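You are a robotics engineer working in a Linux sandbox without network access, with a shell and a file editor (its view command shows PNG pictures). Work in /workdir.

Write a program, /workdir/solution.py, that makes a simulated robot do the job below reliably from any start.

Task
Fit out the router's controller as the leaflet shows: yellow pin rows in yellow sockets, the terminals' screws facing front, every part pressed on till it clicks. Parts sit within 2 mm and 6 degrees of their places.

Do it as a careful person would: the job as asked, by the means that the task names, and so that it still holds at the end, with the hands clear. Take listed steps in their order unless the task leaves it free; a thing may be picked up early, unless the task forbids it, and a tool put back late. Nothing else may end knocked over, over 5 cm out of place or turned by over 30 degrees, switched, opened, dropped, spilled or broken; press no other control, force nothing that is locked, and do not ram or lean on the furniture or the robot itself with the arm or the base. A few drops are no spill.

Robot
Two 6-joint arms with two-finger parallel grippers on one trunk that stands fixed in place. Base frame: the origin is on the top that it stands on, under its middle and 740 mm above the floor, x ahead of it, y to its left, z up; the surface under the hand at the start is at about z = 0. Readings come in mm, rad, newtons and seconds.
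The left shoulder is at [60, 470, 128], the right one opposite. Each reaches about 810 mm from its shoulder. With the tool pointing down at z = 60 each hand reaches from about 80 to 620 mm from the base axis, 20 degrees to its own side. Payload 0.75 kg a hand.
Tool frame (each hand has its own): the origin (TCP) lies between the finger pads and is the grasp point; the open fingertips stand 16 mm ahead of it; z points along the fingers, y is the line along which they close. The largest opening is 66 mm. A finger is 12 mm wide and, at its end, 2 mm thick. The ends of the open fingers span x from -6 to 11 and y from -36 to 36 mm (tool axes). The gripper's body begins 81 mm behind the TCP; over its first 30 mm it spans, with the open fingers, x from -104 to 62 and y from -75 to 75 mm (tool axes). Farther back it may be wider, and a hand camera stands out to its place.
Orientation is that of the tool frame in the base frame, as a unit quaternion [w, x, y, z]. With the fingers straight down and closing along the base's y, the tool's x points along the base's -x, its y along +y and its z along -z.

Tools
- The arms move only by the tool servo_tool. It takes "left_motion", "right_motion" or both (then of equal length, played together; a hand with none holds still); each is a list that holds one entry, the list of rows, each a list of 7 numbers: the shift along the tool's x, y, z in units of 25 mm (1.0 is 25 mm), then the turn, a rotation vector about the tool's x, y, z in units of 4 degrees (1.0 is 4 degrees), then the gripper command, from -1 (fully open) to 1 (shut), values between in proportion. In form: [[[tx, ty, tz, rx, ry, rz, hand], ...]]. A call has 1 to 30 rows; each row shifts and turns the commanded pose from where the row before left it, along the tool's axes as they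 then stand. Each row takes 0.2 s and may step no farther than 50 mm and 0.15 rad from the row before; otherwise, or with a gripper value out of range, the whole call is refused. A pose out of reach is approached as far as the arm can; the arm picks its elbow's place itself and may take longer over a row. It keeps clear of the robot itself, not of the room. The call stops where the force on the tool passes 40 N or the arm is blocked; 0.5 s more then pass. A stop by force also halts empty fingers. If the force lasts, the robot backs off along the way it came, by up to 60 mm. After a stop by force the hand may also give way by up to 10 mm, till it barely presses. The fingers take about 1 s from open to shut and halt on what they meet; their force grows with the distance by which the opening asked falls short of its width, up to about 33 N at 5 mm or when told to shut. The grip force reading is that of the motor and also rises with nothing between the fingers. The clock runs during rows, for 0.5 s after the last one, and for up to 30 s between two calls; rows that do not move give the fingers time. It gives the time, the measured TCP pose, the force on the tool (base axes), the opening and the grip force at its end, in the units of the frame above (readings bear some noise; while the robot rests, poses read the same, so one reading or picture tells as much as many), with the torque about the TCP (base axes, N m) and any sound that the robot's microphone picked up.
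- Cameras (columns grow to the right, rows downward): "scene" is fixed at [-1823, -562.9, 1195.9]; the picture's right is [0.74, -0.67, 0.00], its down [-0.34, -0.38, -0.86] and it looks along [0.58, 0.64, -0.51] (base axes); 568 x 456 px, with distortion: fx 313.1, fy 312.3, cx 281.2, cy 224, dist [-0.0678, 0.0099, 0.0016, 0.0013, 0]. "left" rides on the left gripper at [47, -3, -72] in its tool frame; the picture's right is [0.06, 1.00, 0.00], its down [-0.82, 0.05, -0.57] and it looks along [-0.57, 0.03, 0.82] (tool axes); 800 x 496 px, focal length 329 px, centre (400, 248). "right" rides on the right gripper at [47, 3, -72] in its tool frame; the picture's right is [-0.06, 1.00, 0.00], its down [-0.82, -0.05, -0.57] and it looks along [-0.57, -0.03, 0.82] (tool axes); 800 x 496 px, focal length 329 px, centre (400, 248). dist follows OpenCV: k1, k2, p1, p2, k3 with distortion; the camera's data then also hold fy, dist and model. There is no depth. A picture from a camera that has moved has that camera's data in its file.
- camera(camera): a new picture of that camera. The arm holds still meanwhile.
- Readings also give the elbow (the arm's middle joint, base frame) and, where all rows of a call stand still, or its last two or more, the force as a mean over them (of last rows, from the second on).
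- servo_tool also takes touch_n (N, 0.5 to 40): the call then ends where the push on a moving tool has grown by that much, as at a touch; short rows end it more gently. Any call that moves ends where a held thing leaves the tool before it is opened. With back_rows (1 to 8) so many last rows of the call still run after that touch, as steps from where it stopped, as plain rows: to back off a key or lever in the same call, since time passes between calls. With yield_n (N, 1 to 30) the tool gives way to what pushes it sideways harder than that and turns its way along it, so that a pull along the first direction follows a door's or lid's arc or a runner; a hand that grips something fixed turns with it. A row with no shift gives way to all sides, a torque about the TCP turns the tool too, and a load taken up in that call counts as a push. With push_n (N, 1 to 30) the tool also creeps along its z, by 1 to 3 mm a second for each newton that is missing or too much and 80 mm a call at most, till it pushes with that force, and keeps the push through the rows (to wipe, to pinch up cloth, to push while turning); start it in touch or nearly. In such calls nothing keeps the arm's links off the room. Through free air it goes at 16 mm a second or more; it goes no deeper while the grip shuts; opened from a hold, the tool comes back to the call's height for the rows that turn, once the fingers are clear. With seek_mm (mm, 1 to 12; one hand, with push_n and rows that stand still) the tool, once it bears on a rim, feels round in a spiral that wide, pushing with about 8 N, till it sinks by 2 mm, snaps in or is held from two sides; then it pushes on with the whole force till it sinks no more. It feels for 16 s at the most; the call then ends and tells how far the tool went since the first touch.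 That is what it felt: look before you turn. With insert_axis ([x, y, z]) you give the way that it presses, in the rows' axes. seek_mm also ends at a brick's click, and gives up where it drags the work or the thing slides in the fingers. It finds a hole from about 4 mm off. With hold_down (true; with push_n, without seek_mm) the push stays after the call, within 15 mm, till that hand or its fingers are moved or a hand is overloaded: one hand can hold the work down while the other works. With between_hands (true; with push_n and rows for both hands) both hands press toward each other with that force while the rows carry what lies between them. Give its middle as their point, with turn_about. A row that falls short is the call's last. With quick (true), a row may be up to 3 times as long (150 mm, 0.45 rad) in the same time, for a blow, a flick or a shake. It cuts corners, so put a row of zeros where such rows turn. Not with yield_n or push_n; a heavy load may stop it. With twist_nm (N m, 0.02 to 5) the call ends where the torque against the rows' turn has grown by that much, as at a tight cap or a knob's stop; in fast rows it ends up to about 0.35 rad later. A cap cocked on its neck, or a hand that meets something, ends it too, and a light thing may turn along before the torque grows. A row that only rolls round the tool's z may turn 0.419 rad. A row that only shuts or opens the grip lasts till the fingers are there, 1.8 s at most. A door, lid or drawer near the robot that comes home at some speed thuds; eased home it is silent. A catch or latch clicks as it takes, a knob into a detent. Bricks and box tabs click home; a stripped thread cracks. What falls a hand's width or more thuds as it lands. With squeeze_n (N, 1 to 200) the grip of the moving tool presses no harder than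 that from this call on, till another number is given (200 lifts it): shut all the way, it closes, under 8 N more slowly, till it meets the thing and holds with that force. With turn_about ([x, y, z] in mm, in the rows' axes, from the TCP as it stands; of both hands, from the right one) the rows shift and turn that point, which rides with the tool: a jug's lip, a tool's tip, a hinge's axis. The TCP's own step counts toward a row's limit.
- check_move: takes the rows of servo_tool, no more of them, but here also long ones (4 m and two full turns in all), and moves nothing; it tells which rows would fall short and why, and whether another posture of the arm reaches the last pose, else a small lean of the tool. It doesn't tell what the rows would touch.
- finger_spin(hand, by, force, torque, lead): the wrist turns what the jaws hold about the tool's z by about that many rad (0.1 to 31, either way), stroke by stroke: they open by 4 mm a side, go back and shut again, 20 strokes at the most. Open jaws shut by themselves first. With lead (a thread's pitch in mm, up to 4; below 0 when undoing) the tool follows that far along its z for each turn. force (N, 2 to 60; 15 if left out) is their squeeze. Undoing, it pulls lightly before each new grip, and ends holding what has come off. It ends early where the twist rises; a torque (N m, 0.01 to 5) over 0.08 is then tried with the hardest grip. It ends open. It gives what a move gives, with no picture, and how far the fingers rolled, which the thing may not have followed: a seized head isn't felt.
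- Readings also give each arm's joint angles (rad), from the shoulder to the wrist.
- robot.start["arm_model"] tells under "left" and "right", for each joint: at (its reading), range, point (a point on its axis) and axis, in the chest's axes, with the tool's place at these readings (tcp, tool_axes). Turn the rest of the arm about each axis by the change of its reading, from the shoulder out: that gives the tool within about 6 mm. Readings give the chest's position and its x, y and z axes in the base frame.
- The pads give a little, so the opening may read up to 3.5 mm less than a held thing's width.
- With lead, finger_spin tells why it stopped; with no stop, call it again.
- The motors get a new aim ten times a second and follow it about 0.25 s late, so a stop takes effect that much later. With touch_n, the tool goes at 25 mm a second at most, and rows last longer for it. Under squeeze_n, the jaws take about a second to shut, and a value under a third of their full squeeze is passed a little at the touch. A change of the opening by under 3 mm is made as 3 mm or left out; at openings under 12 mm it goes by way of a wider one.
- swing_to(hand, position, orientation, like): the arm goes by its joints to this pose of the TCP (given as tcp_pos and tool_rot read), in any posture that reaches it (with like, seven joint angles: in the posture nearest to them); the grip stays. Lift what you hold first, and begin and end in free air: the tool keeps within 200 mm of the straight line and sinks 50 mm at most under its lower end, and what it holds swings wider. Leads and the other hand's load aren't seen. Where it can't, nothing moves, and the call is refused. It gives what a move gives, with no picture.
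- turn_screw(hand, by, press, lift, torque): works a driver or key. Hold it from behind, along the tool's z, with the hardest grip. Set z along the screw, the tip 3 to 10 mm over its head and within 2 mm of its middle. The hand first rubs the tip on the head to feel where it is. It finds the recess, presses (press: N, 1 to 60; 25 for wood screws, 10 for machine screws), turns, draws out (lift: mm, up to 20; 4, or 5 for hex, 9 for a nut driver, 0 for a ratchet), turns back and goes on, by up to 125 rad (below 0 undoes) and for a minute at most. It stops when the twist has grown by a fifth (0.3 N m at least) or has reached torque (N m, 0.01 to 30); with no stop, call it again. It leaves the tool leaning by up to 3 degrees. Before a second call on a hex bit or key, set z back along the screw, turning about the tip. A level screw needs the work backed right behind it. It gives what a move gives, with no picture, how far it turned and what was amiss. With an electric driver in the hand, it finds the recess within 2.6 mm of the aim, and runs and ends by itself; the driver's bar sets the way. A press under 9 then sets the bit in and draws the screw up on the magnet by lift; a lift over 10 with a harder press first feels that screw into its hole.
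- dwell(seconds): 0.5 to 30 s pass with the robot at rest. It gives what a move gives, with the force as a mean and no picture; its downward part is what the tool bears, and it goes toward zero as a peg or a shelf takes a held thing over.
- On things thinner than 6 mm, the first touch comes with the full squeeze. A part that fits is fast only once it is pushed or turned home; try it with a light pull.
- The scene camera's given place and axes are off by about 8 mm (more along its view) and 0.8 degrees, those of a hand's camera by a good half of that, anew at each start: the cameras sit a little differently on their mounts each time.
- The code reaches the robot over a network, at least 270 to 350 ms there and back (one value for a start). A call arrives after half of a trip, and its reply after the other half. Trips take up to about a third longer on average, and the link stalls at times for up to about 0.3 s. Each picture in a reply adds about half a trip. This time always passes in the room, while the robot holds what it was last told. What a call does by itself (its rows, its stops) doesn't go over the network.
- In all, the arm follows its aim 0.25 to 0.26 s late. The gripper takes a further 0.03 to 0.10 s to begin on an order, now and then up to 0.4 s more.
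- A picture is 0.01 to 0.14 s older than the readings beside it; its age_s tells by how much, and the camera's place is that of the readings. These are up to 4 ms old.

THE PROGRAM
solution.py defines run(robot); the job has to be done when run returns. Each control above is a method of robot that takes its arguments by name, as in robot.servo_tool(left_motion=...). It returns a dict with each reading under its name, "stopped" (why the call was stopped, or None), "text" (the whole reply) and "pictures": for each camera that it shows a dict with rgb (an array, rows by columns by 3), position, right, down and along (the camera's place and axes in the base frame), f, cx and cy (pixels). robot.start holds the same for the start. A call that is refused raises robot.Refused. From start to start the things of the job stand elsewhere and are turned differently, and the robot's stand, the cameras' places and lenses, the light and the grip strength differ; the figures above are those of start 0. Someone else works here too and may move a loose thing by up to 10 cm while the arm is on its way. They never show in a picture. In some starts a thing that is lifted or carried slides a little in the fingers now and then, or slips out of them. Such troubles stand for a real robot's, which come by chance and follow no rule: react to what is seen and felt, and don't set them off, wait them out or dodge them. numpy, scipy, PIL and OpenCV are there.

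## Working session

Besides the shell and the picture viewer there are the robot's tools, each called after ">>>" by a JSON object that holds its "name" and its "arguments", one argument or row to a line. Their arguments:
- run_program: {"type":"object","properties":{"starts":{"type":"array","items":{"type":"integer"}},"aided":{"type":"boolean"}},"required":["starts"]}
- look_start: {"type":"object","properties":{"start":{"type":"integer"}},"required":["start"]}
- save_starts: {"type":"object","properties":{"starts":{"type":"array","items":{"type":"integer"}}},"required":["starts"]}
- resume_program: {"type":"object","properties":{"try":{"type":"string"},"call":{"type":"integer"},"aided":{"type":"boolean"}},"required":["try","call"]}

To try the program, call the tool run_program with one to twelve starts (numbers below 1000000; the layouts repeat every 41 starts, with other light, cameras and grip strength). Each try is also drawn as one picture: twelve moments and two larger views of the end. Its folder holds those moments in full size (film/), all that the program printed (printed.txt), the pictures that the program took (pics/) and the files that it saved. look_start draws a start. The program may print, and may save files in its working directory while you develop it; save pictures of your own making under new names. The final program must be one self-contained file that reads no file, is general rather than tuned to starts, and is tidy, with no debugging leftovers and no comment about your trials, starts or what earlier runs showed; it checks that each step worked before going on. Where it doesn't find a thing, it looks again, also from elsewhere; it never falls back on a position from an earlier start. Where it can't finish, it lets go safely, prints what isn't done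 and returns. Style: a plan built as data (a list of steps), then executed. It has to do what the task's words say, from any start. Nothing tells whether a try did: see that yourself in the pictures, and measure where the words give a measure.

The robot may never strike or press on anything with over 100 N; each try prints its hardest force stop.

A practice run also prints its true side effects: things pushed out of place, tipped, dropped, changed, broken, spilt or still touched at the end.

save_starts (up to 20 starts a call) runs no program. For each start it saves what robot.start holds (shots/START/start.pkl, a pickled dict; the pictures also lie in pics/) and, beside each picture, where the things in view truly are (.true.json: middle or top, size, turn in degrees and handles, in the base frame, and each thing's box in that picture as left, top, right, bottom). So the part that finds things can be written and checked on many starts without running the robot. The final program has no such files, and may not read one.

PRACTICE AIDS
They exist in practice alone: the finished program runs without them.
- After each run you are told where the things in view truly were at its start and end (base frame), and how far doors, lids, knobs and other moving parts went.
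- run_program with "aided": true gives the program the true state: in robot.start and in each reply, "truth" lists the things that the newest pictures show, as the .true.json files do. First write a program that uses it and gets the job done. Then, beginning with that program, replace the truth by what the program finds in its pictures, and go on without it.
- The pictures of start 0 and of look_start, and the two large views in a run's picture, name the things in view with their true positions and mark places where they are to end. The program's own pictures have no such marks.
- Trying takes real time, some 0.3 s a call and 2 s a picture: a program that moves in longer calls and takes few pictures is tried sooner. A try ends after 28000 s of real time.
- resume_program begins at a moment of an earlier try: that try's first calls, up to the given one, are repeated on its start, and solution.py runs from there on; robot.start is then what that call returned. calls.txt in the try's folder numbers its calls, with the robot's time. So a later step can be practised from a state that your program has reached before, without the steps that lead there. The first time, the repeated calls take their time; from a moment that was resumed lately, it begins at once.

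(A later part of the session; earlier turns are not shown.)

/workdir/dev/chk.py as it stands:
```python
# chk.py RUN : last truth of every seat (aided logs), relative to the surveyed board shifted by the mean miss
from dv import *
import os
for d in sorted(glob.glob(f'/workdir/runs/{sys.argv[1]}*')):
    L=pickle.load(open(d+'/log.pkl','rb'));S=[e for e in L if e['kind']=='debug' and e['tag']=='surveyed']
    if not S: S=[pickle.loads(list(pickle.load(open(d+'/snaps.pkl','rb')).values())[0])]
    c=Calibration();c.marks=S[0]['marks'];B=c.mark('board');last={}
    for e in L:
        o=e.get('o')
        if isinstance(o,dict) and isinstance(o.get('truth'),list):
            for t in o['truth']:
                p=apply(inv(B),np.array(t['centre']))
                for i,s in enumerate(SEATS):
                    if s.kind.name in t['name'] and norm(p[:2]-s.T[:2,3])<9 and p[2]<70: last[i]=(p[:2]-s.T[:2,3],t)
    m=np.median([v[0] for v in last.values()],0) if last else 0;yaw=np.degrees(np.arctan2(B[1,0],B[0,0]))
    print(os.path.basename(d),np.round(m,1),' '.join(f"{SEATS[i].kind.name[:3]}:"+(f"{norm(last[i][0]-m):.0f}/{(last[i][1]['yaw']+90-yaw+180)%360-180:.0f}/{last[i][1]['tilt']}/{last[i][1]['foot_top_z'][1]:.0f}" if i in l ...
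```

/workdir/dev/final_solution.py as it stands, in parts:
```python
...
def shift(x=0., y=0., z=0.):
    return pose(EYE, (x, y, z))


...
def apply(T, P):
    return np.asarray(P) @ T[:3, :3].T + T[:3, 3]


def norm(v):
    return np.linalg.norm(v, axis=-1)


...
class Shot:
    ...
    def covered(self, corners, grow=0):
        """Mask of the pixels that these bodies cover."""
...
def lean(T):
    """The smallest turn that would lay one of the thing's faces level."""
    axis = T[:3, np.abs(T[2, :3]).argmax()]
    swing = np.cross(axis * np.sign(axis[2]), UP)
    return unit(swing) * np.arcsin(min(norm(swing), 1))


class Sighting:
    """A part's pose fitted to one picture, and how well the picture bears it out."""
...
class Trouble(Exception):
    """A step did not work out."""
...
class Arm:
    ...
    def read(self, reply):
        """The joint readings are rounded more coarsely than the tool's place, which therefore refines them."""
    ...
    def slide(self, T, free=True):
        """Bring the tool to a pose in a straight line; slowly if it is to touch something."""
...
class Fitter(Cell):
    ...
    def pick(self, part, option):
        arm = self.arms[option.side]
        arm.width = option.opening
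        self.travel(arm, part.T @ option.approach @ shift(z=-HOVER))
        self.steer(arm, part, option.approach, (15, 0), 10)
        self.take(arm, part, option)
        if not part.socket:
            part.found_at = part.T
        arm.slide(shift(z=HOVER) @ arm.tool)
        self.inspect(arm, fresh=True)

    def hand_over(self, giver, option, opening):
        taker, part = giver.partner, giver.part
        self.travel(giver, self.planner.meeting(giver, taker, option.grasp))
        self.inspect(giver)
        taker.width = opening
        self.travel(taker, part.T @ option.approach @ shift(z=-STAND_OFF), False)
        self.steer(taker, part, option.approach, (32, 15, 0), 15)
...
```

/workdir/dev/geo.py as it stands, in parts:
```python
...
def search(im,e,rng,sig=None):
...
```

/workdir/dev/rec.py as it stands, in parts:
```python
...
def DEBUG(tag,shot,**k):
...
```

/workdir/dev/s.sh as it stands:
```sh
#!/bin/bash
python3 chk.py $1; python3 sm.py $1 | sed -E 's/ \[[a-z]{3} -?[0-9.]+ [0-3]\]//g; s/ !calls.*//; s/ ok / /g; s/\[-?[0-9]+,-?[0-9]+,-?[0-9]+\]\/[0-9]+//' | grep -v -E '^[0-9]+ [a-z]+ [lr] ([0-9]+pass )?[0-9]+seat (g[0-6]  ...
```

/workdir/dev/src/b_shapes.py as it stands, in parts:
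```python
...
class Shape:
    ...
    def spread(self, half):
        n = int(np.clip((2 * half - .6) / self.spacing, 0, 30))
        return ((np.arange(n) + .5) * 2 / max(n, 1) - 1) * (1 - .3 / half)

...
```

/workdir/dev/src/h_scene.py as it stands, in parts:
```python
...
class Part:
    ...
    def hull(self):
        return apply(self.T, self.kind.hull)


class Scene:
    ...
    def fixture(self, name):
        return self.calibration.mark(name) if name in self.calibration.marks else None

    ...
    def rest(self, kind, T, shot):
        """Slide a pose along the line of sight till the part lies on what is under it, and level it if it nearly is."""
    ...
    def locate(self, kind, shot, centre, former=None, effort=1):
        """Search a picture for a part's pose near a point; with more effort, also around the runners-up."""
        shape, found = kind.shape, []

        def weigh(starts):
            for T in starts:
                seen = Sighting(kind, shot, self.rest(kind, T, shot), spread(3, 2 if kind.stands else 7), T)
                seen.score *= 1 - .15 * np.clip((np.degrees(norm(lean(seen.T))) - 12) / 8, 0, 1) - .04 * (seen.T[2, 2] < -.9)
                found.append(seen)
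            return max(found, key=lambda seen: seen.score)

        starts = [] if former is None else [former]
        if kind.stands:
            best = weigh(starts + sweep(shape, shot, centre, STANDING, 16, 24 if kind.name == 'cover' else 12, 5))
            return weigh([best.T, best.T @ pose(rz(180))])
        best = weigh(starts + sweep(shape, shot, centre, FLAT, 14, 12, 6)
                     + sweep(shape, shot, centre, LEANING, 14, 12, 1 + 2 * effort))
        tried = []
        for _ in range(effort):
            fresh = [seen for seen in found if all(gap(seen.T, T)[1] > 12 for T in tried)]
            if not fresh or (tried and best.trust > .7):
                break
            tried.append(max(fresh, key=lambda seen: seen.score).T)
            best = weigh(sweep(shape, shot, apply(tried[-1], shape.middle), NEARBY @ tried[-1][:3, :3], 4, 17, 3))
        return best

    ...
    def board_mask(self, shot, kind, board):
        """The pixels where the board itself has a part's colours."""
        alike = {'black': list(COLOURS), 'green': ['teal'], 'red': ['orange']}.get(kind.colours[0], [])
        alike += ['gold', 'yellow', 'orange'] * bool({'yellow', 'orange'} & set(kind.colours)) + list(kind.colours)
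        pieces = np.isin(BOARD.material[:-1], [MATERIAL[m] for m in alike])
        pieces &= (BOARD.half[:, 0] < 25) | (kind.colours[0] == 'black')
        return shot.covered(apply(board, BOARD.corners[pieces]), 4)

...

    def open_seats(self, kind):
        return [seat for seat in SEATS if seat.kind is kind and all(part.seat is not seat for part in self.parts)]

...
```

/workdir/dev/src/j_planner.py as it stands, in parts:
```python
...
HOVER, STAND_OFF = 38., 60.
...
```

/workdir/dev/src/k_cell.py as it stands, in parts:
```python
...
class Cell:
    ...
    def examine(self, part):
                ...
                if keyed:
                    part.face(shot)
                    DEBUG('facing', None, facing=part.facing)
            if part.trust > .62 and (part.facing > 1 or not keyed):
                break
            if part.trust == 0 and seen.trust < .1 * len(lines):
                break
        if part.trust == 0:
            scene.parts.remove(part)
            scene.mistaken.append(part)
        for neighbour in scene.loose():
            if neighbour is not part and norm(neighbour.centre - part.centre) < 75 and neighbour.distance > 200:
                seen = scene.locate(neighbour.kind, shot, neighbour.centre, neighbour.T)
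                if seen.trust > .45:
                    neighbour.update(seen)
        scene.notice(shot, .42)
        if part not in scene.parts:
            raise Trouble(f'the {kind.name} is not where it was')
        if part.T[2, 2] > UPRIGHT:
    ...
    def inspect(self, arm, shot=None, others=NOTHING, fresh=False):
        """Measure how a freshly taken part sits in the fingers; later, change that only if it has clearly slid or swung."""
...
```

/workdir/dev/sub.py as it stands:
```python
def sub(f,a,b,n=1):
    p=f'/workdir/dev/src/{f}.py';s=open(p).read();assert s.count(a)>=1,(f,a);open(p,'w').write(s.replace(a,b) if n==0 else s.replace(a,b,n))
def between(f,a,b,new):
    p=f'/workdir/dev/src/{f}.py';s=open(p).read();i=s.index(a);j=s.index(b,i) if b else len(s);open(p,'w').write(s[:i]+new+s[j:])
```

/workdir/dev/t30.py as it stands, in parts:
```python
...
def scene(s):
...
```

```bash
cd /workdir/dev; cat e9.py; cat ov.py | head -60; ls ../shots | sort -n | tr '\n' ' '; ls ../shots/0 ../shots/0/* | head -20
```

```text
import os,sys,traceback
def run(robot):
    robot=Rec(robot)
    if 'RESUME' in globals():
        COUNTER[0]=RESUME[1];fitter=restore(robot,pickle.load(open(f'/workdir/runs/{RESUME[0]}/snaps.pkl','rb'))[RESUME[1]])
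    else: fitter=Fitter(robot)
    CELL.append(fitter);steps=list(PLAN[1:]);t0=time.time();bad=''
    try:
        try:
            if 'RESUME' in globals():
                if RECOVER: fitter.recover()
                steps=steps[RESUME[2]:RESUME[3]]
            else: fitter.survey()
            while steps:
                name,action,arguments=steps[0];action(fitter,*arguments);print(f'Done: {name}.');steps.pop(0)
        except Trouble as trouble:
            print(f'Giving up: {trouble}.')
        fitter.withdraw()
        if steps: bad='Not done: ' + ', '.join(name for name, _, _ in steps) + '.';print(bad)
    except BaseException: bad='CRASH';print('CRASH',traceback.format_exc())
    finally: save();print('calls',COUNTER[0],'real',round(time.time()-t0),'cpu',round(time.process_time()));print(' '*3000+'.'+bad[:60])
# ov.py run sel... : overlays of debug entries. sel = call number or tag[:name]
from dv import *
def entries(run):
    L=load(run);d=glob.glob(f'/workdir/runs/{run}*')[0];S=[e for e in L if e['kind']=='debug' and e['tag']=='surveyed']
    if not S:
        c=pickle.loads(next(iter(pickle.load(open(d+'/snaps.pkl','rb')).values())));S=[c['scene']]
    F=sorted((f for f in glob.glob(d+'/pics/*.png') if '/000_' not in f),key=lambda f:int(f.split('/')[-1].split('_')[0]));C=[e['call'] for e in L if e['kind']=='camera']
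    return L,dict(zip(C,F[-len(C):])),(S[0] if S else None)
def shot_of(d,e,S):
    f=d[e['call']];s=Shot(e['side'],e['q'],e['opening'],cv2.imread(f)[::-1,::-1,::-1]);s.develop(S['greys'][e['side']]);s.tool=e['tool'];s.camera=e['camera'];s.bodies=e['bodies']
    if s.bodies is not None: s.hidden=s.covered(s.bodies,1).astype(np.uint8)
    return s
if __name__=='__main__':
    L,d,S=entries(sys.argv[1]);mode=sys.argv[2];ims=[];D=[e for e in L if e['kind']=='debug' and 'camera' in e]
    for sel in sys.argv[3:]:
        t,*n=sel.split(':');E=[e for e in D if (str(e['call'])==t or e['tag']==t) and (not n or n[0] in e.get('name','board'))]
        for call in sorted({e['call'] for e in E}):
            es=[e for e in E if e['call']==call];s=shot_of(d,es[0],S);items=[(KINDS[e['name']].shape if 'name' in e else ASSEMBLY if e.get('covered') else BOARD,e['T']) for e in es if 'T' in e];txt=f"{call} {es[0]['tag']} {es[0].get('trust',0):.2f}"
            if mode[0]=='c':
                items=items[::-1];txt=f"{call} {es[-1]['tag']} {es[-1].get('trust',0):.2f}";n=int(mode[1:] or 260);p=project(apply(inv(s.camera)@items[0][1],items[0][0].points));r=np.ptp(p,axis=0).max()/2+18
                ims.append(cv2.resize(draw(s.image,items,s.camera,n/2/r,crop=r,blockers=Solids(s.bodies),txt=txt),(n,n),interpolation=cv2.INTER_AREA))
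            elif not items: ims.append(cv2.resize(bgr(s.image,.8),None,fx=float(mode),fy=float(mode)))
            else: ims.append(draw(s.image,items,s.camera,float(mode),blockers=Solids(s.bodies),crop=False,txt=txt))
    out('o',ims,min(len(ims),1560//int(mode[1:] or 260) if mode[0]=='c' else max(1,int(2/float(mode)))))
0 1 2 3 4 5 6 7 8 9 10 11 12 13 14 15 16 17 18 19 ../shots/0/start.pkl

../shots/0:
pics
start.pkl

../shots/0/pics:
000_left.json
000_left.png
000_left.true.json
000_right.json
000_right.png
000_right.true.json
000_scene.json
000_scene.png
000_scene.true.json
```

```bash
cd /workdir/dev; cat src/e_find.py; sed -n 1,400p src/j_planner.py | grep -n "def \|class "; cat rec.py
```

```text
# ---------------------------------------------------------------- finding things in a picture

BURNT = 245


class Shot:
    """A picture from one hand's camera, with that arm's joint readings."""

    def __init__(self, side, q, opening, rgb):
        self.side, self.q, self.opening, self.rgb = side, q, opening, rgb
        self.glare = (rgb.max(2) > BURNT) & (rgb.min(2) > 125)
        self.image = self.index = self.tool = self.camera = self.bodies = self.hidden = None
        self.plain = np.ones((HEIGHT, WIDTH), np.float32)

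    def develop(self, grey):
        """Take out the camera's colour cast, and give back the red that is burnt out on bright yellow things."""
        image = self.rgb.astype(np.float32) * (128 / grey).astype(np.float32)
        image[..., 0] = np.maximum(image[..., 0], (1.25 * image[..., 1] - .25 * image[..., 2]) * (self.rgb[..., 0] > BURNT))
        self.image = cv2.GaussianBlur(image, (0, 0), .6)
        self.index = colour_index(self.image)

    def place(self, tool, mount, others=NOTHING):
        """Set where the picture was taken from, and which bodies besides the fingers stand in the view."""
        self.tool, self.camera = tool, tool @ mount
        self.bodies = np.concatenate([apply(tool, finger_outline(self.opening)), others])
        self.hidden = self.covered(self.bodies, 1).astype(np.uint8)

    def fit(self, shape, T, covariance, reaches, others=NOTHING, start=None):
        return fit(shape, T, covariance, self.image, self.camera, Solids(np.concatenate([self.bodies, others])),
                   self.plain, reaches, start)

    def pixels(self, points):
        return project(apply(inv(self.camera), points))

    def ground(self, pixels, height):
        """Where the sight lines through these pixels meet a level plane."""
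        rays = sight_lines(np.asarray(pixels, float)) @ self.camera[:3, :3].T
        return self.camera[:3, 3] + rays * (height - self.camera[2, 3]) / np.minimum(rays[..., 2:], -.05)

    def covered(self, corners, grow=0):
        """Mask of the pixels that these bodies cover."""
        mask = np.zeros((HEIGHT, WIDTH), np.uint8)
        for body in apply(inv(self.camera), np.reshape(corners, (-1, 8, 3))):
            front, behind = body[body[:, 2] > 3], body[body[:, 2] <= 3]
            if len(front):
                cuts = [a + (b - a) * (a[2] - 3) / (a[2] - b[2]) for a in front for b in behind]
                outline = np.clip(project(np.array([*front, *cuts])), -2e4, 2e4).round().astype(np.int32)
                cv2.fillConvexPoly(mask, cv2.convexHull(outline), 1)
        return cv2.dilate(mask, np.ones((2 * grow + 1, 2 * grow + 1), np.uint8)) > 0


def find_plate(shots, suits, size, height, turns, near=-100., far=700.):
    """The best place for a level rectangle of one colour: its pose on the table, and how well it matches."""
    pitch, corner = 4., np.array([-100., -600.])
    grid = np.stack(np.meshgrid(np.arange(200), np.arange(300), indexing='ij'), -1) * pitch + corner
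    total, count = 0, 0
    for shot in shots:
        points = apply(inv(shot.camera), np.dstack([grid, np.full(grid.shape[:2], height)]))
        at = project(points)
        seen = in_frame(at) & (points[..., 2] > 20) & (sample(shot.hidden, at, cv2.INTER_NEAREST) == 0)
        total, count = total + (2 * sample(cv2.blur(suits[shot.index], (3, 3)), at) - 1) * seen, count + seen
    plan = (total / np.maximum(count, 1)).astype(np.float32)
    reach = int(norm(np.array(size)) / 2 / pitch) + 6
    cells = np.stack(np.meshgrid(*[np.arange(-reach, reach + 1)] * 2, indexing='ij'), -1) * pitch
    best = (-1., None)
    for turn in turns:
        outside = (np.abs(cells @ rz(turn)[:2, :2]) - np.array(size) / 2).max(2)
        inner, ring = outside < 0, (outside > 0) & (outside < 20)
        score = cv2.filter2D(plan, -1, (inner * 1. - ring) / (inner.sum() + ring.sum()), borderType=cv2.BORDER_CONSTANT)
        score[(grid[..., 0] < near) | (grid[..., 0] > far)] = -.5
        cell = np.unravel_index(score.argmax(), score.shape)
        if score[cell] > best[0]:
            best = (float(score[cell]), pose(rz(turn), (*grid[cell], 0)))
    return best[::-1]
8:class Grasp:
11:    def __init__(self, T, width, cost=0.):
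14:    def hand(self, *spares):
20:def grasps(kind):
57:def strain(q):
63:def shortfall(value, wanted):
67:def home(side):
71:class Option:
77:    def __init__(self, cost, side, grasp, opening):
82:def cheapest_first(options):
86:class Planner:
89:    def __init__(self, scene, arms):
92:    def room(self, *without, arm=None):
98:    def reach(self, side, *poses):
101:    def option(self, side, place, grasp, room, slack=0.):
125:    def picks(self, side, part, place, slack):
139:    def seating(self, side, grasp, seats, room, slack=0.):
151:    def tamping(self, part, spot):
163:    def shoving(self, part):
188:    def seatings(self, side, part, seats):
195:    def blocker(self, seats, held=None):
206:    def crossing(giver, taker):
221:    def best_pair(self, firsts, seconds, tries=2500):
233:    def from_table(self, part, place, seats):
254:    def free_spots(self, part):
268:    def depot(self, arm, grasp):
297:    def meeting(self, giver, taker, grasp):
320:    def view(self, centre, distances, earlier, part=None, holder=None):
355:    def route(self, arm, goal):
360:        def around(T):
366:        def clear(i, j):

# ---- dev recorder
import pickle, time
LOG=[];COUNTER=[0]
class Rec:
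    def __init__(s,robot): s.r=robot; s.start=robot.start; s.Refused=robot.Refused; LOG.append(dict(kind='start',o={k:v for k,v in robot.start.items() if k!='pictures'}))
    def __getattr__(s,n):
        f=getattr(s.r,n)
        def g(**k):
            if CELL: SNAPS[COUNTER[0]]=snapshot(CELL[0])
            t=time.time(); o=f(**k); COUNTER[0]+=1
            LOG.append(dict(kind=n,args=k,o={a:b for a,b in o.items() if a!='pictures'},real=time.time()-t,call=COUNTER[0],cpu=time.process_time())); return o
        return g
def note(**k): LOG.append(dict(kind='note',**k))
def save(): pickle.dump(LOG,open('log.pkl','wb'));pickle.dump(SNAPS,open('snaps.pkl','wb'))
CELL=[];SNAPS={}
def snapshot(c):
    sc=c.scene
    return pickle.dumps(dict(terms=sc.calibration.terms,marks=sc.calibration.marks,scene={k:v for k,v in vars(sc).items() if k not in('calibration','parts','mistaken')},
        parts=[{**vars(p),'kind':p.kind.name,'seat':SEATS.index(p.seat) if p.seat else None,'socket':(SEATS.index(p.socket.seat),p.socket.twin) if p.socket else None} for p in sc.parts],
        arms={s:{**{k:v for k,v in vars(a).items() if k not in('robot','calibration','partner')},'part':sc.parts.index(a.part) if a.part in sc.parts else None} for s,a in c.arms.items()}))
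def restore(robot,blob):
    d=pickle.loads(blob);c=Fitter.__new__(Fitter);c.searched=[];sc=c.scene=Scene();sc.calibration.terms=d['terms'];sc.calibration.marks=d['marks'];vars(sc).update(d['scene']);c.arms={}
    for v in d['parts']:
        p=Part.__new__(Part);vars(p).update(v);p.kind=KINDS[v['kind']];p.seat=None if v['seat'] is None else SEATS[v['seat']];sc.parts.append(p);p.tamps=v.get('tamps',0);p.socket=None
        k=v.get('socket') or (p.seat and (v['seat'],inv(sc.fixture('board')@p.seat.T)@p.T))
        if k: p.socket=Option(0,0,Grasp(EYE,0),0);p.socket.seat,p.socket.twin=SEATS[k[0]],k[1]
    for s,v in d['arms'].items():
        a=c.arms[s]=Arm.__new__(Arm);vars(a).update(v);a.robot=robot;a.calibration=sc.calibration;a.part=None if v['part'] is None else sc.parts[v['part']]
    for s,a in c.arms.items(): a.partner=c.arms[OTHER[s]]
    c.planner=Planner(sc,c.arms);return c
def f6(T): return np.r_[T[:3,3],np.degrees(rotvec(T))].round(1).tolist()
def DEBUG(tag,shot,**k):
    e=dict(kind='debug',tag=tag,call=COUNTER[0]);txt=''
    if shot is not None: e.update(side=shot.side,q=shot.q,opening=shot.opening,tool=shot.tool,camera=shot.camera,bodies=shot.bodies)
    for a,b in k.items():
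        if a=='seen': e.update(T=b.T,trust=b.trust);txt+=f' trust {b.trust:.2f} share {b.share:.2f}'
        elif a=='kind': e['name']=b.name;txt+=' '+b.name
        elif a=='scene':
            e.update(mounts=b.mounts,greys=b.greys,terms={s:x.copy() for s,x in b.calibration.terms.items()},marks={s:x.copy() for s,x in b.calibration.marks.items()},leaflet=b.leaflet,parts=[(p.kind.name,p.T,p.trust) for p in b.parts])
            txt+=f" board {b.calibration.marks['board'].round(2)} "+' '.join(f'{p.kind.name[:3]}{p.centre.round().astype(int).tolist()}{p.trust:.2f}' for p in b.parts).replace(', ',',')
        else:
            e[a]=b
            if a not in('before','T','covariance'): txt+=f' {a} {np.round(b,2).tolist() if isinstance(b,(float,np.ndarray,np.floating)) else b}'
    if 'before' in e:
        F=shot.tool if tag in('inspect','close_in') else np.eye(4);m=KINDS[e['name']].shape.middle if 'name' in e else np.zeros(3);x=offset(e['T'],e['before'],m)
        txt+=f" moved {np.r_[x[:3]@F[:3,:3],np.degrees(x[3:]@F[:3,:3])].round(1).tolist()}"
    LOG.append(e)
    if tag not in('survey','follow'): print(COUNTER[0],tag+txt,flush=True)
```

```bash
cd /workdir/dev; cp -r src /tmp/src_040; cat > ed_tmp.py <<'EOF'
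from sub import *
sub('h_scene', """        shape, found = kind.shape, []

        def weigh(starts):
            for T in starts:
                seen = Sighting(kind, shot, self.rest(kind, T, shot), spread(3, 2 if kind.stands else 7), T)
                seen.score *= 1 - .15 * np.clip((np.degrees(norm(lean(seen.T))) - 12) / 8, 0, 1) - .04 * (seen.T[2, 2] < -.9)
""", """        shape, found = kind.shape, []
        sockets = self.board_mask(shot, kind, self.fixture('board'))

        def weigh(starts):
            for T in starts:
                seen = Sighting(kind, shot, self.rest(kind, T, shot), spread(3, 2 if kind.stands else 7), T)
                seen.score *= 1 - .15 * np.clip((np.degrees(norm(lean(seen.T))) - 12) / 8, 0, 1) - .04 * (seen.T[2, 2] < -.9)
                if kind.name == 'fuse':  # the board's yellow sockets look much like it
                    body = shot.covered(apply(seen.T, kind.hull[0]))
                    own = min((body & ~sockets).sum() / (.45 * body.sum() + 1), 1)
                    DEBUG('own', None, share=(body & ~sockets).sum() / (body.sum() + 1), trust=seen.trust) if own < 1 and seen.trust > .3 else None
                    seen.score, seen.trust = min(seen.score, own * seen.score), own * seen.trust
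""")
sub('h_scene', """    def open_seats(self, kind):""", """    def forget(self, part):
        self.parts.remove(part)
        self.mistaken.append(part)

    def open_seats(self, kind):""")
sub('k_cell', """            scene.parts.remove(part)
            scene.mistaken.append(part)
""", """            scene.forget(part)
""")
sub('l_job', """        arm.slide(shift(z=HOVER) @ arm.tool)
        self.inspect(arm, fresh=True)

    def hand_over""", """        try:
            arm.slide(shift(z=HOVER) @ arm.tool)
        except Trouble:
            arm.part = None
            self.scene.forget(part)
            raise Trouble(f'what was taken for a {part.kind.name} does not come up')
        self.inspect(arm, fresh=True)

    def hand_over""")
EOF
python3 ed_tmp.py; ./mk.sh e9.py; sed -n 86,260p src/j_planner.py
```

```text
2375 ../solution.py
class Planner:
    """Works out grasps, hand-overs, views and routes that keep clear of everything known."""

    def __init__(self, scene, arms):
        self.scene, self.arms, self.calibration = scene, arms, scene.calibration

    def room(self, *without, arm=None):
        bodies = [SURROUNDINGS, STAND, self.scene.obstacles(*without, *(arm.part for arm in self.arms.values()))]
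        if arm:
            bodies.append(arm.partner.bodies(arm.partner.q))
        return Solids(np.concatenate(bodies))

    def reach(self, side, *poses):
        return max(strain(self.calibration.joints(side, T)) for T in poses)

    def option(self, side, place, grasp, room, slack=0.):
        """How well a hand can be on a part that rests at this place, if it can."""
        T = place @ grasp.T
        if T[2, 2] > -.76 or strain(inverse(side, T @ shift(z=-10))) > 9 and norm(T[:3, 3] - SHOULDER[side]) > 720:
            return None
        cost = grasp.cost + 4 * (1 + T[2, 2]) + self.reach(side, T, T @ shift(z=-HOVER), shift(z=HOVER) @ T)
        if cost == np.inf:
            return None
        cost += max(norm(T[:2, 3] - SHOULDER[side][:2]) - 540, 0) / 100
        body = Solids(apply(T, hand_corners(grasp.width + 8)[2:])).clearance(room, 15)
        tips = Solids([apply(T, finger_corners(grasp.width + spare)) for spare in (0, 4.5)]).clearance(room, 2)
        if body < 2 - slack or tips < .2 - slack:
            return None
        openings = []
        for spare, penalty in ((14, 0), (8.5, .35), (4.5, 1.2)):
            opening = min(grasp.width + spare, WIDEST)
            beside = Solids(apply(T, finger_corners(opening, front=13.5))).clearance(room, 3)
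            openings.append((penalty + 2.5 * shortfall(beside, 2.7), opening))
            if beside > 2.5:
                break
        penalty, opening = min(openings)
        penalty += 4 * shortfall(Solids(apply(T, HAND_BODY)).clearance(ROBOT, 40), 40)
        return Option(cost + penalty + shortfall(body, 15) + .4 * shortfall(tips, 2), side, grasp, opening)

    def picks(self, side, part, place, slack):
        """The ways to take a part from a place; one that leans may be taken askew, as the fingers will right it."""
        room, options = self.room(part), []
        for grasp in grasps(part.kind):
            slope = np.degrees(np.arcsin(np.clip((place @ grasp.T)[2, 1], -1, 1)))
            for skew in {0, np.clip(slope, -18, 18) * (8 < abs(slope) < 58)}:
                approach = grasp.T @ shift(z=13) @ pose(rx(skew)) @ shift(z=-13)
                option = self.option(side, place @ approach @ inv(grasp.T), grasp, room, slack)
                if option:
                    option.approach = approach
                    option.cost += abs(skew) / 14 + part.doubt(side, grasp)
                    options.append(option)
        return cheapest_first(options)

    def seating(self, side, grasp, seats, room, slack=0.):
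        """The best of the seats for a part held in this way, if any can be reached."""
        options = []
        for seat in seats:
            for twin in seat.kind.twins:
                option = self.option(side, self.scene.fixture('board') @ seat.T @ twin, grasp, room, slack)
                if option:
                    option.seat, option.twin = seat, twin
                    option.cost += 10 * (1 + grasp.T[2, 2])
                    options.append(option)
        return min(options, key=lambda option: option.cost, default=None)

    def tamping(self, part, spot):
        """The best way to set the fingertips on a spot of a part's top."""
        width, room = {'cover': 42, 'fan': 24}.get(part.kind.name, 0), self.room(part)
        above = np.r_[spot + [0, .52 * width], 100]
        top = np.r_[spot, 100 - part.kind.shape.cast(above, np.array([[1e-4, 1e-4, -1]]))[0][0]]
        tips = [Grasp(pose(rz(a) @ ry(tilt) @ DOWN, top) @ shift(*-FINGERTIP), width)
                for a in range(0, 360, 90) for tilt in (0, -15, 15)]
        options = cheapest_first(self.option(side, part.T, grasp, room, 2) for side in self.arms for grasp in tips)
        if not options:
            raise Trouble(f'the top of the {part.kind.name} cannot be reached')
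        return options[0]

    def shoving(self, part):
        """How to push a part to where it can be gripped: an option with the fingers behind it, and the way."""
        room, floor, choices = self.room(part), self.scene.ground(part.centre), []
        place = shift(z=floor - part.hull[..., 2].min()) @ part.T
        hull = apply(place, part.kind.hull)
        for angle, length in itertools.product(range(0, 360, 45), (25, 50)):
            way = rz(angle) @ [length, 0, 0]
            if Solids(np.concatenate([hull + t * way + UP for t in (.25, .5, .75, 1)])).clearance(room) < 0:
                continue
            picks = cheapest_first(pick for side in self.arms for pick in self.picks(side, part, shift(*way) @ place, 0))
            for (yaw, width, cost), tilt, cant in itertools.product(SHOVES, (-20, 0, 20), (-20, 0, 20)) if picks else ():
                T = pose(rz(angle) @ ry(tilt) @ rx(cant) @ rz(yaw) @ DOWN, part.centre) @ shift(*-FINGERTIP)
                T = shift(z=floor + .6 - apply(T, finger_corners(width + 4.5))[..., 2].min()) @ T
                while Solids(apply(T, finger_corners(width))).clearance(Solids(hull), 3) < 2.5:
                    T = shift(*-unit(way)) @ T
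                grasp = Grasp(inv(place) @ T, width, cost + (tilt + 2 * abs(cant)) / 20)
                for side in self.arms:
                    option = self.option(side, place, grasp, room)
                    if option and all(self.option(side, shift(*t * way) @ place, grasp, room) for t in (.5, 1)):
                        remote = norm(part.centre + way - [260, 0, 0]) / 30
                        choices.append((picks[0].cost + option.cost + part.doubt(side, grasp) + remote, option, way))
        if not choices:
            raise Trouble(f'there is no way to take hold of the {part.kind.name}')
        return min(choices, key=lambda choice: choice[0])[1:]

    def seatings(self, side, part, seats):
        room = self.room(part)
        options = [self.seating(side, grasp, seats, room) for grasp in grasps(part.kind) if grasp.T[2, 2] < -.76]
        for option in filter(None, options):
            option.cost += part.doubt(side, option.grasp)
        return cheapest_first(options)

    def blocker(self, seats, held=None):
        """A loose part that is in the way of these seats, if there is one."""
        above = Solids([apply(self.scene.fixture('board') @ shift(z=z) @ seat.T, seat.kind.hull)
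                        for seat in seats for z in (0, 15)])
        near = [(Solids(part.hull).clearance(above, 60), part) for part in self.scene.loose()
                if part.trust > .3 and part is not held]
        distance, part = min(near, key=lambda pair: pair[0], default=(60, None))
        ways = (self.seatings(side, Part(seats[0].kind), seats) for side in self.arms)
        return part if distance < 8 or (distance < 60 and not any(ways)) else None

    @staticmethod
    def crossing(giver, taker):
        """The cost of two hands holding one part at once, and the opening that the second comes with."""
        if giver.T[:3, 2] @ taker.T[:3, 2] > .4:
            return np.inf, None
        first, choices = Solids(giver.hand(2, 9)), []
        for spare, penalty in ((14, 0), (9, .35)):
            hand = taker.hand(spare, 2)
            fingers = Solids(hand).clearance(first, 4)
            if fingers > .8:
                body = Solids(hand[4:-2]).clearance(first, 20)
                choices.append((penalty + 2.5 * shortfall(fingers, 4) + shortfall(body, 20), taker.width + spare))
            if not .8 < fingers < 3:
                break
        return min(choices, default=(np.inf, None))

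    def best_pair(self, firsts, seconds, tries=2500):
        """The cheapest pair of a giver's and a taker's option, with the taker's opening for the hand-over."""
        best = (np.inf, None, None, None)
        pairs = [(a.cost + b.cost, a, b) for a in firsts for b in seconds if a.grasp.T[:3, 2] @ b.grasp.T[:3, 2] < .4]
        for cost, a, b in sorted(pairs, key=lambda pair: pair[0])[:tries]:
            if cost > best[0] - .15:
                break
            extra, opening = self.crossing(a.grasp, b.grasp)
            if cost + extra < best[0]:
                best = cost + extra, a, b, opening
        return best

    def from_table(self, part, place, seats):
        """The best way to pick a part up, counting what has to follow: its cost and the option."""
        ways, room = [], self.room(part)
        sunk = self.scene.ground(apply(place, part.kind.shape.middle)) - apply(place, part.kind.hull)[..., 2].min()
        place = shift(z=np.clip(sunk, 0, 6)) @ place
        for slack in (0, 1.2, 2.4):
            picks = {side: self.picks(side, part, place, slack) for side in self.arms}
            if any(picks.values()):
                break
        for side, options in picks.items():
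            for pick in options:
                if ways and pick.cost + pick.grasp.cost > min(way[0] for way in ways):
                    break
                seating = self.seating(side, pick.grasp, seats, room) if pick.grasp.T[2, 2] < -.76 else None
                ways.append((pick.cost + (seating.cost if seating else 12 + pick.cost), pick))
        for side, options in picks.items():
            if options and not part.kind.stands and min(way[0] for way in ways) > 6:
                cost, pick, _, _ = self.best_pair(options, self.seatings(OTHER[side], part, seats))
                ways.append((cost + 3, pick))
        return min(ways, key=lambda way: way[0], default=(np.inf, None))

    def free_spots(self, part):
        """Level places with room around them, those that both hands reach well first."""
        room, spots = self.room(), []
        size = part.kind.shape.radius + 3
        for x, y in itertools.product(range(90, 460, 30), range(-360, 361, 30)):
            corners = block((x - size, x + size), (y - size, y + size), (0, 1))
            level = self.scene.ground(corners[0])
```

```bash
cd /workdir/runs; python3 - <<'EOF'
import glob,re
seen={}
for f in sorted(glob.glob('0[23]*_start*/printed.txt')):
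    s=int(f.split('start')[1].split('/')[0])%41
    t=open(f).read()
    m=re.search(r'surveyed board \[\[(.*?)\]\] (.*)',t,re.S)
    if not m: continue
    nums=[float(x) for x in re.findall(r'-?\d+\.?\d*',m.group(1))]
    bx,by=nums[3],nums[7]
    line=m.group(2).split('\n')[0]
    fus=[(tuple(map(int,a.split(','))),b) for a,b in re.findall(r'fus\[(.*?)\]([\d.]+)',line)]
    seen[s]=[(round(x-bx),round(y-by),z,tr) for (x,y,z),tr in fus]
for s in sorted(seen):
    on=[f for f in seen[s] if abs(f[0])<66 and abs(f[1])<100]
    if on: print(s,seen[s])
print(sorted(seen))
EOF
```

```text
[]
```

```bash
cd /workdir/runs; grep -m1 surveyed 039_start62/printed.txt | cut -c1-400; python3 - <<'EOF'
import glob,re
seen={}
for f in sorted(glob.glob('0[23]*_start*/printed.txt')):
    s=int(f.split('start')[1].split('/')[0])%41
    t=open(f).read()
    m=re.search(r'surveyed board \[(.*?)\] (.*)',t)
    if not m: continue
    nums=[float(x) for x in re.findall(r'-?\d+\.?\d*',m.group(1))]
    bx,by=nums[0],nums[1]
    fus=[(tuple(map(int,a.split(','))),b) for a,b in re.findall(r'fus\[(.*?)\]([\d.]+)',m.group(2))]
    seen[s]=[(round(x-bx),round(y-by),z,tr) for (x,y,z),tr in fus]
for s in sorted(seen):
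    on=[f for f in seen[s] if abs(f[0])<66 and abs(f[1])<100]
    if on: print(s,seen[s])
print(sorted(seen))
EOF
```

```text
26 surveyed board [263.15  49.39  -0.  ] mod[489,359,11]0.77 dri[386,89,10]0.67 kno[355,27,9]0.92 mot[331,288,21]0.87 mot[284,249,17]0.95 fus[285,28,12]0.72 rel[142,242,11]0.92 mot[236,269,24]0.77 pow[230,227,22]0.83 dri[159,387,11]0.78 dri[304,158,15]0.72 fan[268,-250,15]0.97 cov[83,-154,7]0.96
14 [(-21, 39, 15, '0.86')]
21 [(22, -21, 12, '0.72')]
[0, 1, 2, 3, 4, 5, 6, 7, 8, 9, 10, 11, 12, 13, 14, 15, 16, 17, 18, 19, 20, 21, 22, 23, 24, 25]
```

>>> {"name": "run_program", "arguments": {
  "starts": [27,29,31,55,62,28],
  "aided": true
}}

```text
start 27: the program ran to its end; ended at 1422 s after 607 calls; force stops 0; side effects: none; picture: runs/041_start27/film.png
truly, at the start (base frame, mm): stepper driver middle [373.0, 122.0, 17.0], turned -40.0 degrees; stepper driver middle [331.0, -70.0, 17.0], turned -112.0 degrees; stepper driver middle [335.0, 16.0, 17.0], turned -74.0 degrees; relay middle [288.0, -3.0, 18.0], turned 27.0 degrees; fuse middle [323.0, 96.0, 12.0], turned 98.0 degrees; motor terminal middle [312.0, 212.0, 21.0], turned -52.0 degrees; motor terminal middle [353.0, 167.0, 16.0], turned -26.0 degrees; motor terminal middle [309.0, 135.0, 21.0], turned -104.0 degrees; cover middle [108.0, -153.0, 8.0], turned -94.0 degrees; fan middle [331.0, -215.0, 14.0], turned -80.0 degrees; speed knob middle [376.0, -392.0, 9.0], turned -21.0 degrees; controller leaflet middle [593.0, 38.0, 133.0], turned -97.0 degrees
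truly, at the end (base frame, mm): processor module middle [312.0, -41.0, 20.0], turned -89.0 degrees; relay middle [312.0, 16.0, 24.0], turned 90.0 degrees; fuse middle [312.0, -92.0, 21.0], turned 90.0 degrees; motor terminal middle [267.0, 18.0, 22.0], turned -90.0 degrees; motor terminal middle [267.0, -26.0, 22.0], turned -90.0 degrees; motor terminal middle [267.0, -70.0, 22.0], turned -89.0 degrees; power terminal middle [267.0, -116.0, 22.0], turned -90.0 degrees; cover middle [333.0, -50.0, 50.0], turned -90.0 degrees; fan middle [333.0, -50.0, 59.0], turned -91.0 degrees; speed knob middle [312.0, -124.0, 55.0], turned -80.0 degrees; rest button middle [275.0, -608.0, 21.0], turned -90.0 degrees; stop pin middle [330.0, -608.0, 26.0], turned -90.0 degrees; rest button middle [275.0, -660.0, 21.0], turned -90.0 degrees; stop pin middle [330.0, -660.0, 26.0], turned -90.0 degrees; heel post middle [385.0, -690.0, 31.0], turned -90.0 degrees; rest button middle [275.0, -712.0, 21.0], turned -90.0 degrees
                                                                                                                                                                                                                                                                                                                                                                                                                                                                                                                                                                                                                                                                                                                                                                                                                                                                                                                                                                                                                                                                                                                                                                                                                                                                                                                                                                                                                            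                                                                                                                                                                                                                                                                                                                                                                                                                                                                                                                                                                                                                                                                                                                                                                                                                                                                                                                                                                                                                                                                                                                                                                      .

start 29: the program ran to its end; ended at 1330 s after 588 calls; force stops 0; side effects: none; picture: runs/041_start29/film.png
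truly, at the start (base frame, mm): stepper driver middle [372.0, 117.0, 17.0], turned -36.0 degrees; stepper driver middle [281.0, 129.0, 17.0], turned -94.0 degrees; stepper driver middle [214.0, 14.0, 11.0], turned 52.0 degrees; processor module middle [481.0, 307.0, 8.0], turned 141.0 degrees; fuse middle [247.0, -13.0, 8.0], turned -35.0 degrees; motor terminal middle [310.0, 324.0, 21.0], turned -61.0 degrees; motor terminal middle [313.0, 245.0, 21.0], turned -106.0 degrees; motor terminal middle [263.0, 252.0, 21.0], turned -87.0 degrees; power terminal middle [248.0, 198.0, 16.0], turned 0.0 degrees; cover middle [183.0, -288.0, 8.0], turned -157.0 degrees; fan middle [172.0, 145.0, 14.0], turned -88.0 degrees; heel post middle [385.0, -530.0, 31.0], turned -90.0 degrees; heel post middle [385.0, -590.0, 31.0], turned -90.0 degrees; stop pin middle [330.0, -612.0, 26.0], turned -90.0 degrees; clamping leaflet middle [584.0, -810.0, 133.0], turned -90.0 degrees
truly, at the end (base frame, mm): fuse middle [312.0, 8.0, 21.0], turned -90.0 degrees; motor terminal middle [267.0, 30.0, 22.0], turned -90.0 degrees; motor terminal middle [267.0, 74.0, 22.0], turned -89.0 degrees; power terminal middle [267.0, -16.0, 22.0], turned -91.0 degrees; cover middle [333.0, 50.0, 50.0], turned -90.0 degrees; fan middle [333.0, 50.0, 60.0], turned -89.0 degrees; speed knob middle [312.0, -24.0, 55.0], turned -33.0 degrees; rest button middle [275.0, -508.0, 21.0], turned -90.0 degrees; stop pin middle [330.0, -508.0, 26.0], turned -90.0 degrees; heel post middle [385.0, -530.0, 31.0], turned -90.0 degrees; rest button middle [275.0, -560.0, 21.0], turned -90.0 degrees; stop pin middle [330.0, -560.0, 26.0], turned -90.0 degrees; heel post middle [385.0, -590.0, 31.0], turned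 -90.0 degrees; rest button middle [275.0, -612.0, 21.0], turned -90.0 degrees; stop pin middle [330.0, -612.0, 26.0], turned -90.0 degrees
                                                                                                                                                                                                                                                                                                                                                                                                                                                                                                                                                                                                                                                                                                                                                                                                                                                                                                                                                                                                                                                                                                                                                                                                                                                                                                                                                                                                                                                                                                                                                                                                                                                                                                                                                                                                                                                                                                                                                                                                                                                                                                                                                                                                                                                                                                                                                    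                                                                                                                                                                                                                                              .

start 31: the program ran to its end; ended at 2018 s after 847 calls; force stops 4, the hardest at 45 N; side effects: none; picture: runs/041_start31/film.png
truly, at the start (base frame, mm): stepper driver middle [416.0, -26.0, 11.0], turned -48.0 degrees; stepper driver middle [362.0, 12.0, 11.0], turned -111.0 degrees; processor module middle [284.0, -58.0, 19.0], turned -22.0 degrees; motor terminal middle [320.0, 153.0, 21.0], turned -119.0 degrees; motor terminal middle [254.0, 90.0, 21.0], turned -87.0 degrees; motor terminal middle [326.0, 99.0, 21.0], turned -122.0 degrees; cover middle [305.0, -363.0, 8.0], turned -130.0 degrees; fan middle [399.0, -186.0, 14.0], turned 100.0 degrees; controller leaflet middle [551.0, -156.0, 133.0], turned -92.0 degrees
truly, at the end (base frame, mm): stepper driver middle [301.0, -146.0, 23.0], turned -89.0 degrees; processor module middle [262.0, -92.0, 21.0], turned -89.0 degrees; motor terminal middle [217.0, -76.0, 22.0], turned -90.0 degrees; motor terminal middle [217.0, -120.0, 22.0], turned -89.0 degrees; motor terminal middle [217.0, -32.0, 22.0], turned -90.0 degrees; power terminal middle [217.0, -166.0, 22.0], turned -90.0 degrees; cover middle [283.0, -100.0, 50.0], turned -90.0 degrees; fan middle [283.0, -100.0, 60.0], turned 90.0 degrees; speed knob middle [262.0, -174.0, 55.0], turned -16.0 degrees; stop pin middle [280.0, -658.0, 26.0], turned -90.0 degrees; rest button middle [225.0, -658.0, 21.0], turned -90.0 degrees; heel post middle [335.0, -680.0, 31.0],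 turned -90.0 degrees; controller leaflet middle [551.0, -156.0, 133.0], turned -92.0 degrees; stop pin middle [280.0, -710.0, 26.0], turned -90.0 degrees; rest button middle [225.0, -710.0, 21.0], turned -90.0 degrees; heel post middle [335.0, -740.0, 31.0], turned -90.0 degrees
                                                                                                                                                                                                                                                                                                                                                                                                                                                                                                                                                                                                                                                                                                                                                                                                                                                                                                                                                                                                                                                                                                                                                                                                                                                                                                                                                                                                                                                                                                                                                                                                                                                                                                                                                                                                                                                                                                                                                                                                                                                                                                                                                                                                       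                                                                                                                                                                                                                                                                                                                                                                                           .

start 55: the program ran to its end; ended at 1468 s after 623 calls; force stops 0; side effects: none; picture: runs/041_start55/film.png
truly, at the start (base frame, mm): stepper driver middle [451.0, 162.0, 11.0], turned 1.0 degrees; stepper driver middle [424.0, 288.0, 11.0], turned -88.0 degrees; stepper driver middle [347.0, 38.0, 17.0], turned 40.0 degrees; fuse middle [297.0, -13.0, 12.0], turned -94.0 degrees; motor terminal middle [344.0, 126.0, 21.0], turned -58.0 degrees; motor terminal middle [352.0, 200.0, 21.0], turned -109.0 degrees; motor terminal middle [302.0, 194.0, 16.0], turned -91.0 degrees; cover middle [206.0, -370.0, 8.0], turned 101.0 degrees; fan middle [439.0, -408.0, 14.0], turned 103.0 degrees; speed knob middle [323.0, -251.0, 9.0], turned 64.0 degrees; controller leaflet middle [574.0, -26.0, 133.0], turned -87.0 degrees
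truly, at the end (base frame, mm): relay middle [312.0, 16.0, 24.0], turned 91.0 degrees; motor terminal middle [267.0, -70.0, 22.0], turned -89.0 degrees; motor terminal middle [267.0, -26.0, 22.0], turned -90.0 degrees; motor terminal middle [267.0, 18.0, 22.0], turned -89.0 degrees; power terminal middle [267.0, -116.0, 22.0], turned -90.0 degrees; cover middle [333.0, -50.0, 50.0], turned -90.0 degrees; fan middle [333.0, -50.0, 60.0], turned 91.0 degrees; speed knob middle [312.0, -124.0, 55.0], turned 44.0 degrees; rest button middle [275.0, -608.0, 21.0], turned -90.0 degrees; stop pin middle [330.0, -608.0, 26.0], turned -90.0 degrees; heel post middle [385.0, -630.0, 31.0], turned -90.0 degrees; rest button middle [275.0, -660.0, 21.0], turned -90.0 degrees; stop pin middle [330.0, -660.0, 26.0], turned -90.0 degrees; heel post middle [385.0, -690.0, 31.0], turned -90.0 degrees; rest button middle [275.0, -712.0, 21.0], turned -90.0 degrees; stop pin middle [330.0, -712.0, 26.0], turned -90.0 degrees
                                                                                                                                                                                                                                                                                                                                                                                                                                                                                                                                                                                                                                                                                                                                                                                                                                                                                                                                                                                                                                                                                                                                                                                                                                                                                                                                                                                                                              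                                                                                                                                                                                                                                                                                                                                                                                                                                                                                                                                                                                                                                                                                                                                                                                                                                                                                                                                                                                                                                                                                                                                                                    .

start 62: the program ran to its end; ended at 1471 s after 599 calls; force stops 0; side effects: none; picture: runs/041_start62/film.png
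truly, at the start (base frame, mm): stepper driver middle [308.0, 157.0, 11.0], turned 74.0 degrees; stepper driver middle [390.0, 89.0, 11.0], turned -176.0 degrees; processor module middle [493.0, 360.0, 8.0], turned -140.0 degrees; fuse middle [289.0, 30.0, 12.0], turned -47.0 degrees; motor terminal middle [287.0, 250.0, 16.0], turned 134.0 degrees; motor terminal middle [332.0, 287.0, 21.0], turned -82.0 degrees; motor terminal middle [238.0, 270.0, 21.0], turned -74.0 degrees; power terminal middle [231.0, 229.0, 21.0], turned -84.0 degrees; cover middle [88.0, -154.0, 8.0], turned 23.0 degrees; fan middle [273.0, -248.0, 14.0], turned 11.0 degrees; speed knob middle [360.0, 28.0, 9.0], turned -158.0 degrees; heel post middle [335.0, -530.0, 31.0], turned -90.0 degrees; heel post middle [335.0, -590.0, 31.0], turned -90.0 degrees; clamping leaflet middle [534.0, -810.0, 133.0], turned -90.0 degrees
truly, at the end (base frame, mm): motor terminal middle [217.0, 30.0, 22.0], turned -90.0 degrees; power terminal middle [217.0, -16.0, 22.0], turned -89.0 degrees; cover middle [283.0, 50.0, 50.0], turned -90.0 degrees; fan middle [283.0, 50.0, 59.0], turned -90.0 degrees; speed knob middle [262.0, -24.0, 55.0], turned -168.0 degrees; stop pin middle [280.0, -508.0, 26.0], turned -90.0 degrees; rest button middle [225.0, -508.0, 21.0], turned -90.0 degrees; heel post middle [335.0, -530.0, 31.0], turned -90.0 degrees; stop pin middle [280.0, -560.0, 26.0], turned -90.0 degrees; rest button middle [225.0, -560.0, 21.0], turned -90.0 degrees; heel post middle [335.0, -590.0, 31.0], turned -90.0 degrees; stop pin middle [280.0, -612.0, 26.0], turned -90.0 degrees; rest button middle [225.0, -612.0, 21.0], turned -90.0 degrees
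                                                                                                                                                                                                                                                                                                                                                                                                                                                                                                                                                                                                                                                                                                                                                                                                                                                                                                                                                                                                                                                                                                                                                                                                                                                                                                                                                                                                                                                                                                                                                                                                                                                                                                                                                                                                                                                                                                                                                                                                                                                                                                                                                                                                                                                                                                                                                                                                                                                                                                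                                                                                                  .

start 28: the program ran to its end; ended at 1622 s after 677 calls; force stops 0; side effects: none; picture: runs/041_start28/film.png
truly, at the start (base frame, mm): stepper driver middle [382.0, 344.0, 11.0], turned -34.0 degrees; stepper driver middle [300.0, -72.0, 17.0], turned 72.0 degrees; motor terminal middle [273.0, 228.0, 21.0], turned -113.0 degrees; motor terminal middle [310.0, 195.0, 21.0], turned -91.0 degrees; cover middle [227.0, -231.0, 8.0], turned 176.0 degrees; fan middle [140.0, 45.0, 14.0], turned -140.0 degrees; speed knob middle [372.0, -224.0, 9.0], turned 11.0 degrees; heel post middle [335.0, -580.0, 31.0], turned -90.0 degrees; heel post middle [335.0, -640.0, 31.0], turned -90.0 degrees; controller leaflet middle [527.0, -54.0, 133.0], turned -96.0 degrees; clamping leaflet middle [534.0, -860.0, 133.0], turned -90.0 degrees
truly, at the end (base frame, mm): processor module middle [262.0, 9.0, 20.0], turned -89.0 degrees; motor terminal middle [217.0, 24.0, 22.0], turned -90.0 degrees; motor terminal middle [217.0, -20.0, 22.0], turned -90.0 degrees; power terminal middle [217.0, -66.0, 22.0], turned -90.0 degrees; cover middle [283.0, 0.0, 50.0], turned -90.0 degrees; fan middle [283.0, 0.0, 59.0], turned 0.0 degrees; speed knob middle [262.0, -74.0, 55.0], turned -70.0 degrees; stop pin middle [280.0, -558.0, 26.0], turned -90.0 degrees; rest button middle [225.0, -558.0, 21.0], turned -90.0 degrees; heel post middle [335.0, -580.0, 31.0], turned -90.0 degrees; stop pin middle [280.0, -610.0, 26.0], turned -90.0 degrees; rest button middle [225.0, -610.0, 21.0], turned -90.0 degrees; heel post middle [335.0, -640.0, 31.0], turned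 -90.0 degrees; stop pin middle [280.0, -662.0, 26.0], turned -90.0 degrees; rest button middle [225.0, -662.0, 21.0], turned -90.0 degrees
                                                                                                                                                                                                                                                                                                                                                                                                                                                                                                                                                                                                                                                                                                                                                                                                                                                                                                                                                                                                                                                                                                                                                                                                                                                                                                                                                                                                                                                                                                                                                                                                                                                                                                                                                                                                                                                                                                                                                                                                                                                                                                                                                                                                                                                                                                                                                    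                                                                                                                                                                                                                                              .
```

```bash
cd /workdir/dev; export OMP_NUM_THREADS=1 OPENBLAS_NUM_THREADS=1; ./s.sh 041 2>&1 | cut -c1-330; grep -c " own " ../runs/041_*/printed.txt; grep " own " ../runs/041_start{27,55,62}/printed.txt | cut -d/ -f3- | awk '{print $1,$4,$6}' | sort | uniq | head -50 | tr '\n' ';'
```

```text
041_start27 [-3.3 -7.7] dri:0/-1/0/47 dri:?? dri:?? mod:?? rel:?? fus:?? mot:1/-1/0/60 mot:1/-1/0/51 mot:3/-1/1/64 pow:?? cov:?? fan:?? kno:??
041_start28 [-2.  -0.1] dri:0/1/0/34 dri:0/0/1/34 dri:0/0/0/34 mod:1/1/0/28 rel:0/-178/1/36 fus:0/2/1/31 mot:0/0/0/33 mot:0/0/0/33 mot:0/0/0/33 pow:0/0/0/33 cov:0/0/0/57 fan:0/90/0/74 kno:0/20/0/64
041_start29 [1.2 0.5] dri:1/1/4/35 dri:0/1/1/34 dri:0/1/1/35 mod:1/-0/1/29 rel:0/-0/1/36 fus:1/-0/1/31 mot:0/-0/0/33 mot:0/1/0/33 mot:0/-0/0/33 pow:0/-1/0/33 cov:0/-0/0/57 fan:0/1/2/75 kno:0/57/0/64
041_start31 [-0.9  0. ] dri:0/-0/1/34 dri:0/1/0/34 dri:0/1/0/34 mod:0/1/1/29 rel:0/-179/1/36 fus:0/2/0/31 mot:0/-0/0/33 mot:0/-0/0/33 mot:0/1/0/33 pow:0/-0/0/33 cov:0/-0/0/57 fan:0/180/1/74 kno:0/74/0/64
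041_start55 [ 2.8 -0. ] dri:0/1/1/34 dri:0/-0/0/34 dri:0/-0/0/35 mod:0/-0/1/28 rel:0/-179/1/36 fus:0/1/0/31 mot:0/1/0/33 mot:0/-0/0/33 mot:0/1/0/33 pow:0/-0/0/33 cov:0/-0/0/57 fan:0/-179/1/74 kno:0/134/0/64
041_start62 [4.  0.1] dri:0/1/0/34 dri:0/1/0/34 dri:0/0/1/34 mod:0/0/1/28 rel:0/1/1/36 fus:1/-180/1/31 mot:0/2/0/33 mot:0/1/0/33 mot:0/0/0/33 pow:0/1/0/33 cov:0/0/0/57 fan:0/0/0/73 kno:0/-78/0/64
== 041_start27;29 driver l 41put;423 motor l 432seat g3 F13  !power terminal is not where it was.
== 041_start28;28 driver r 38pass !grip on driver is not right. 57pass !grip on driver is not right. 76pass !grip on driver is not right. 91put;252 relay l 261put;347 fuse l 356pass 371seat g8 F23 ;507 power l 515pass 529seat g3 F9  [dri -0.3 6]
== 041_start29;28 driver l 41pass 55seat g3 F19  !driver is not where it was.;80 driver l 90pass 105seat g4 F13  [dri 0.2 4];126 driver r 139pass !driver is not as expected. 145pass 162seat g6 F19 ;223 relay l 232pass 246seat g7 F19 ;417 power l 425pass 440seat g3 F16  [dri -0.3 6];484 cover r 493seat g7 F23 
== 041_start31;28 module r !what was taken for a module does not come up.;40 driver l 50put;58 module r !what was taken for a module does not come up.;73 driver l 83pass 102seat !driver does not go in. 128seat !driver does not go in. 277put;288 driver l 298put;308 module r 316put;784 fan r 793seat g4 F19  !knob is not where it w
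== 041_start55;166 fuse l 175put;181 module r 191seat g8 F28 ;239 relay l 247pass 261seat g8 F19  [rel -0.4 4];461 power l 470pass 486seat g3 F16  [pow 1.2 4]
== 041_start62;28 fuse l 37put;44 driver l !left arm was held up.;
../runs/041_start27/printed.txt:0
../runs/041_start28/printed.txt:0
../runs/041_start29/printed.txt:0
../runs/041_start31/printed.txt:0
../runs/041_start55/printed.txt:0
../runs/041_start62/printed.txt:0
```

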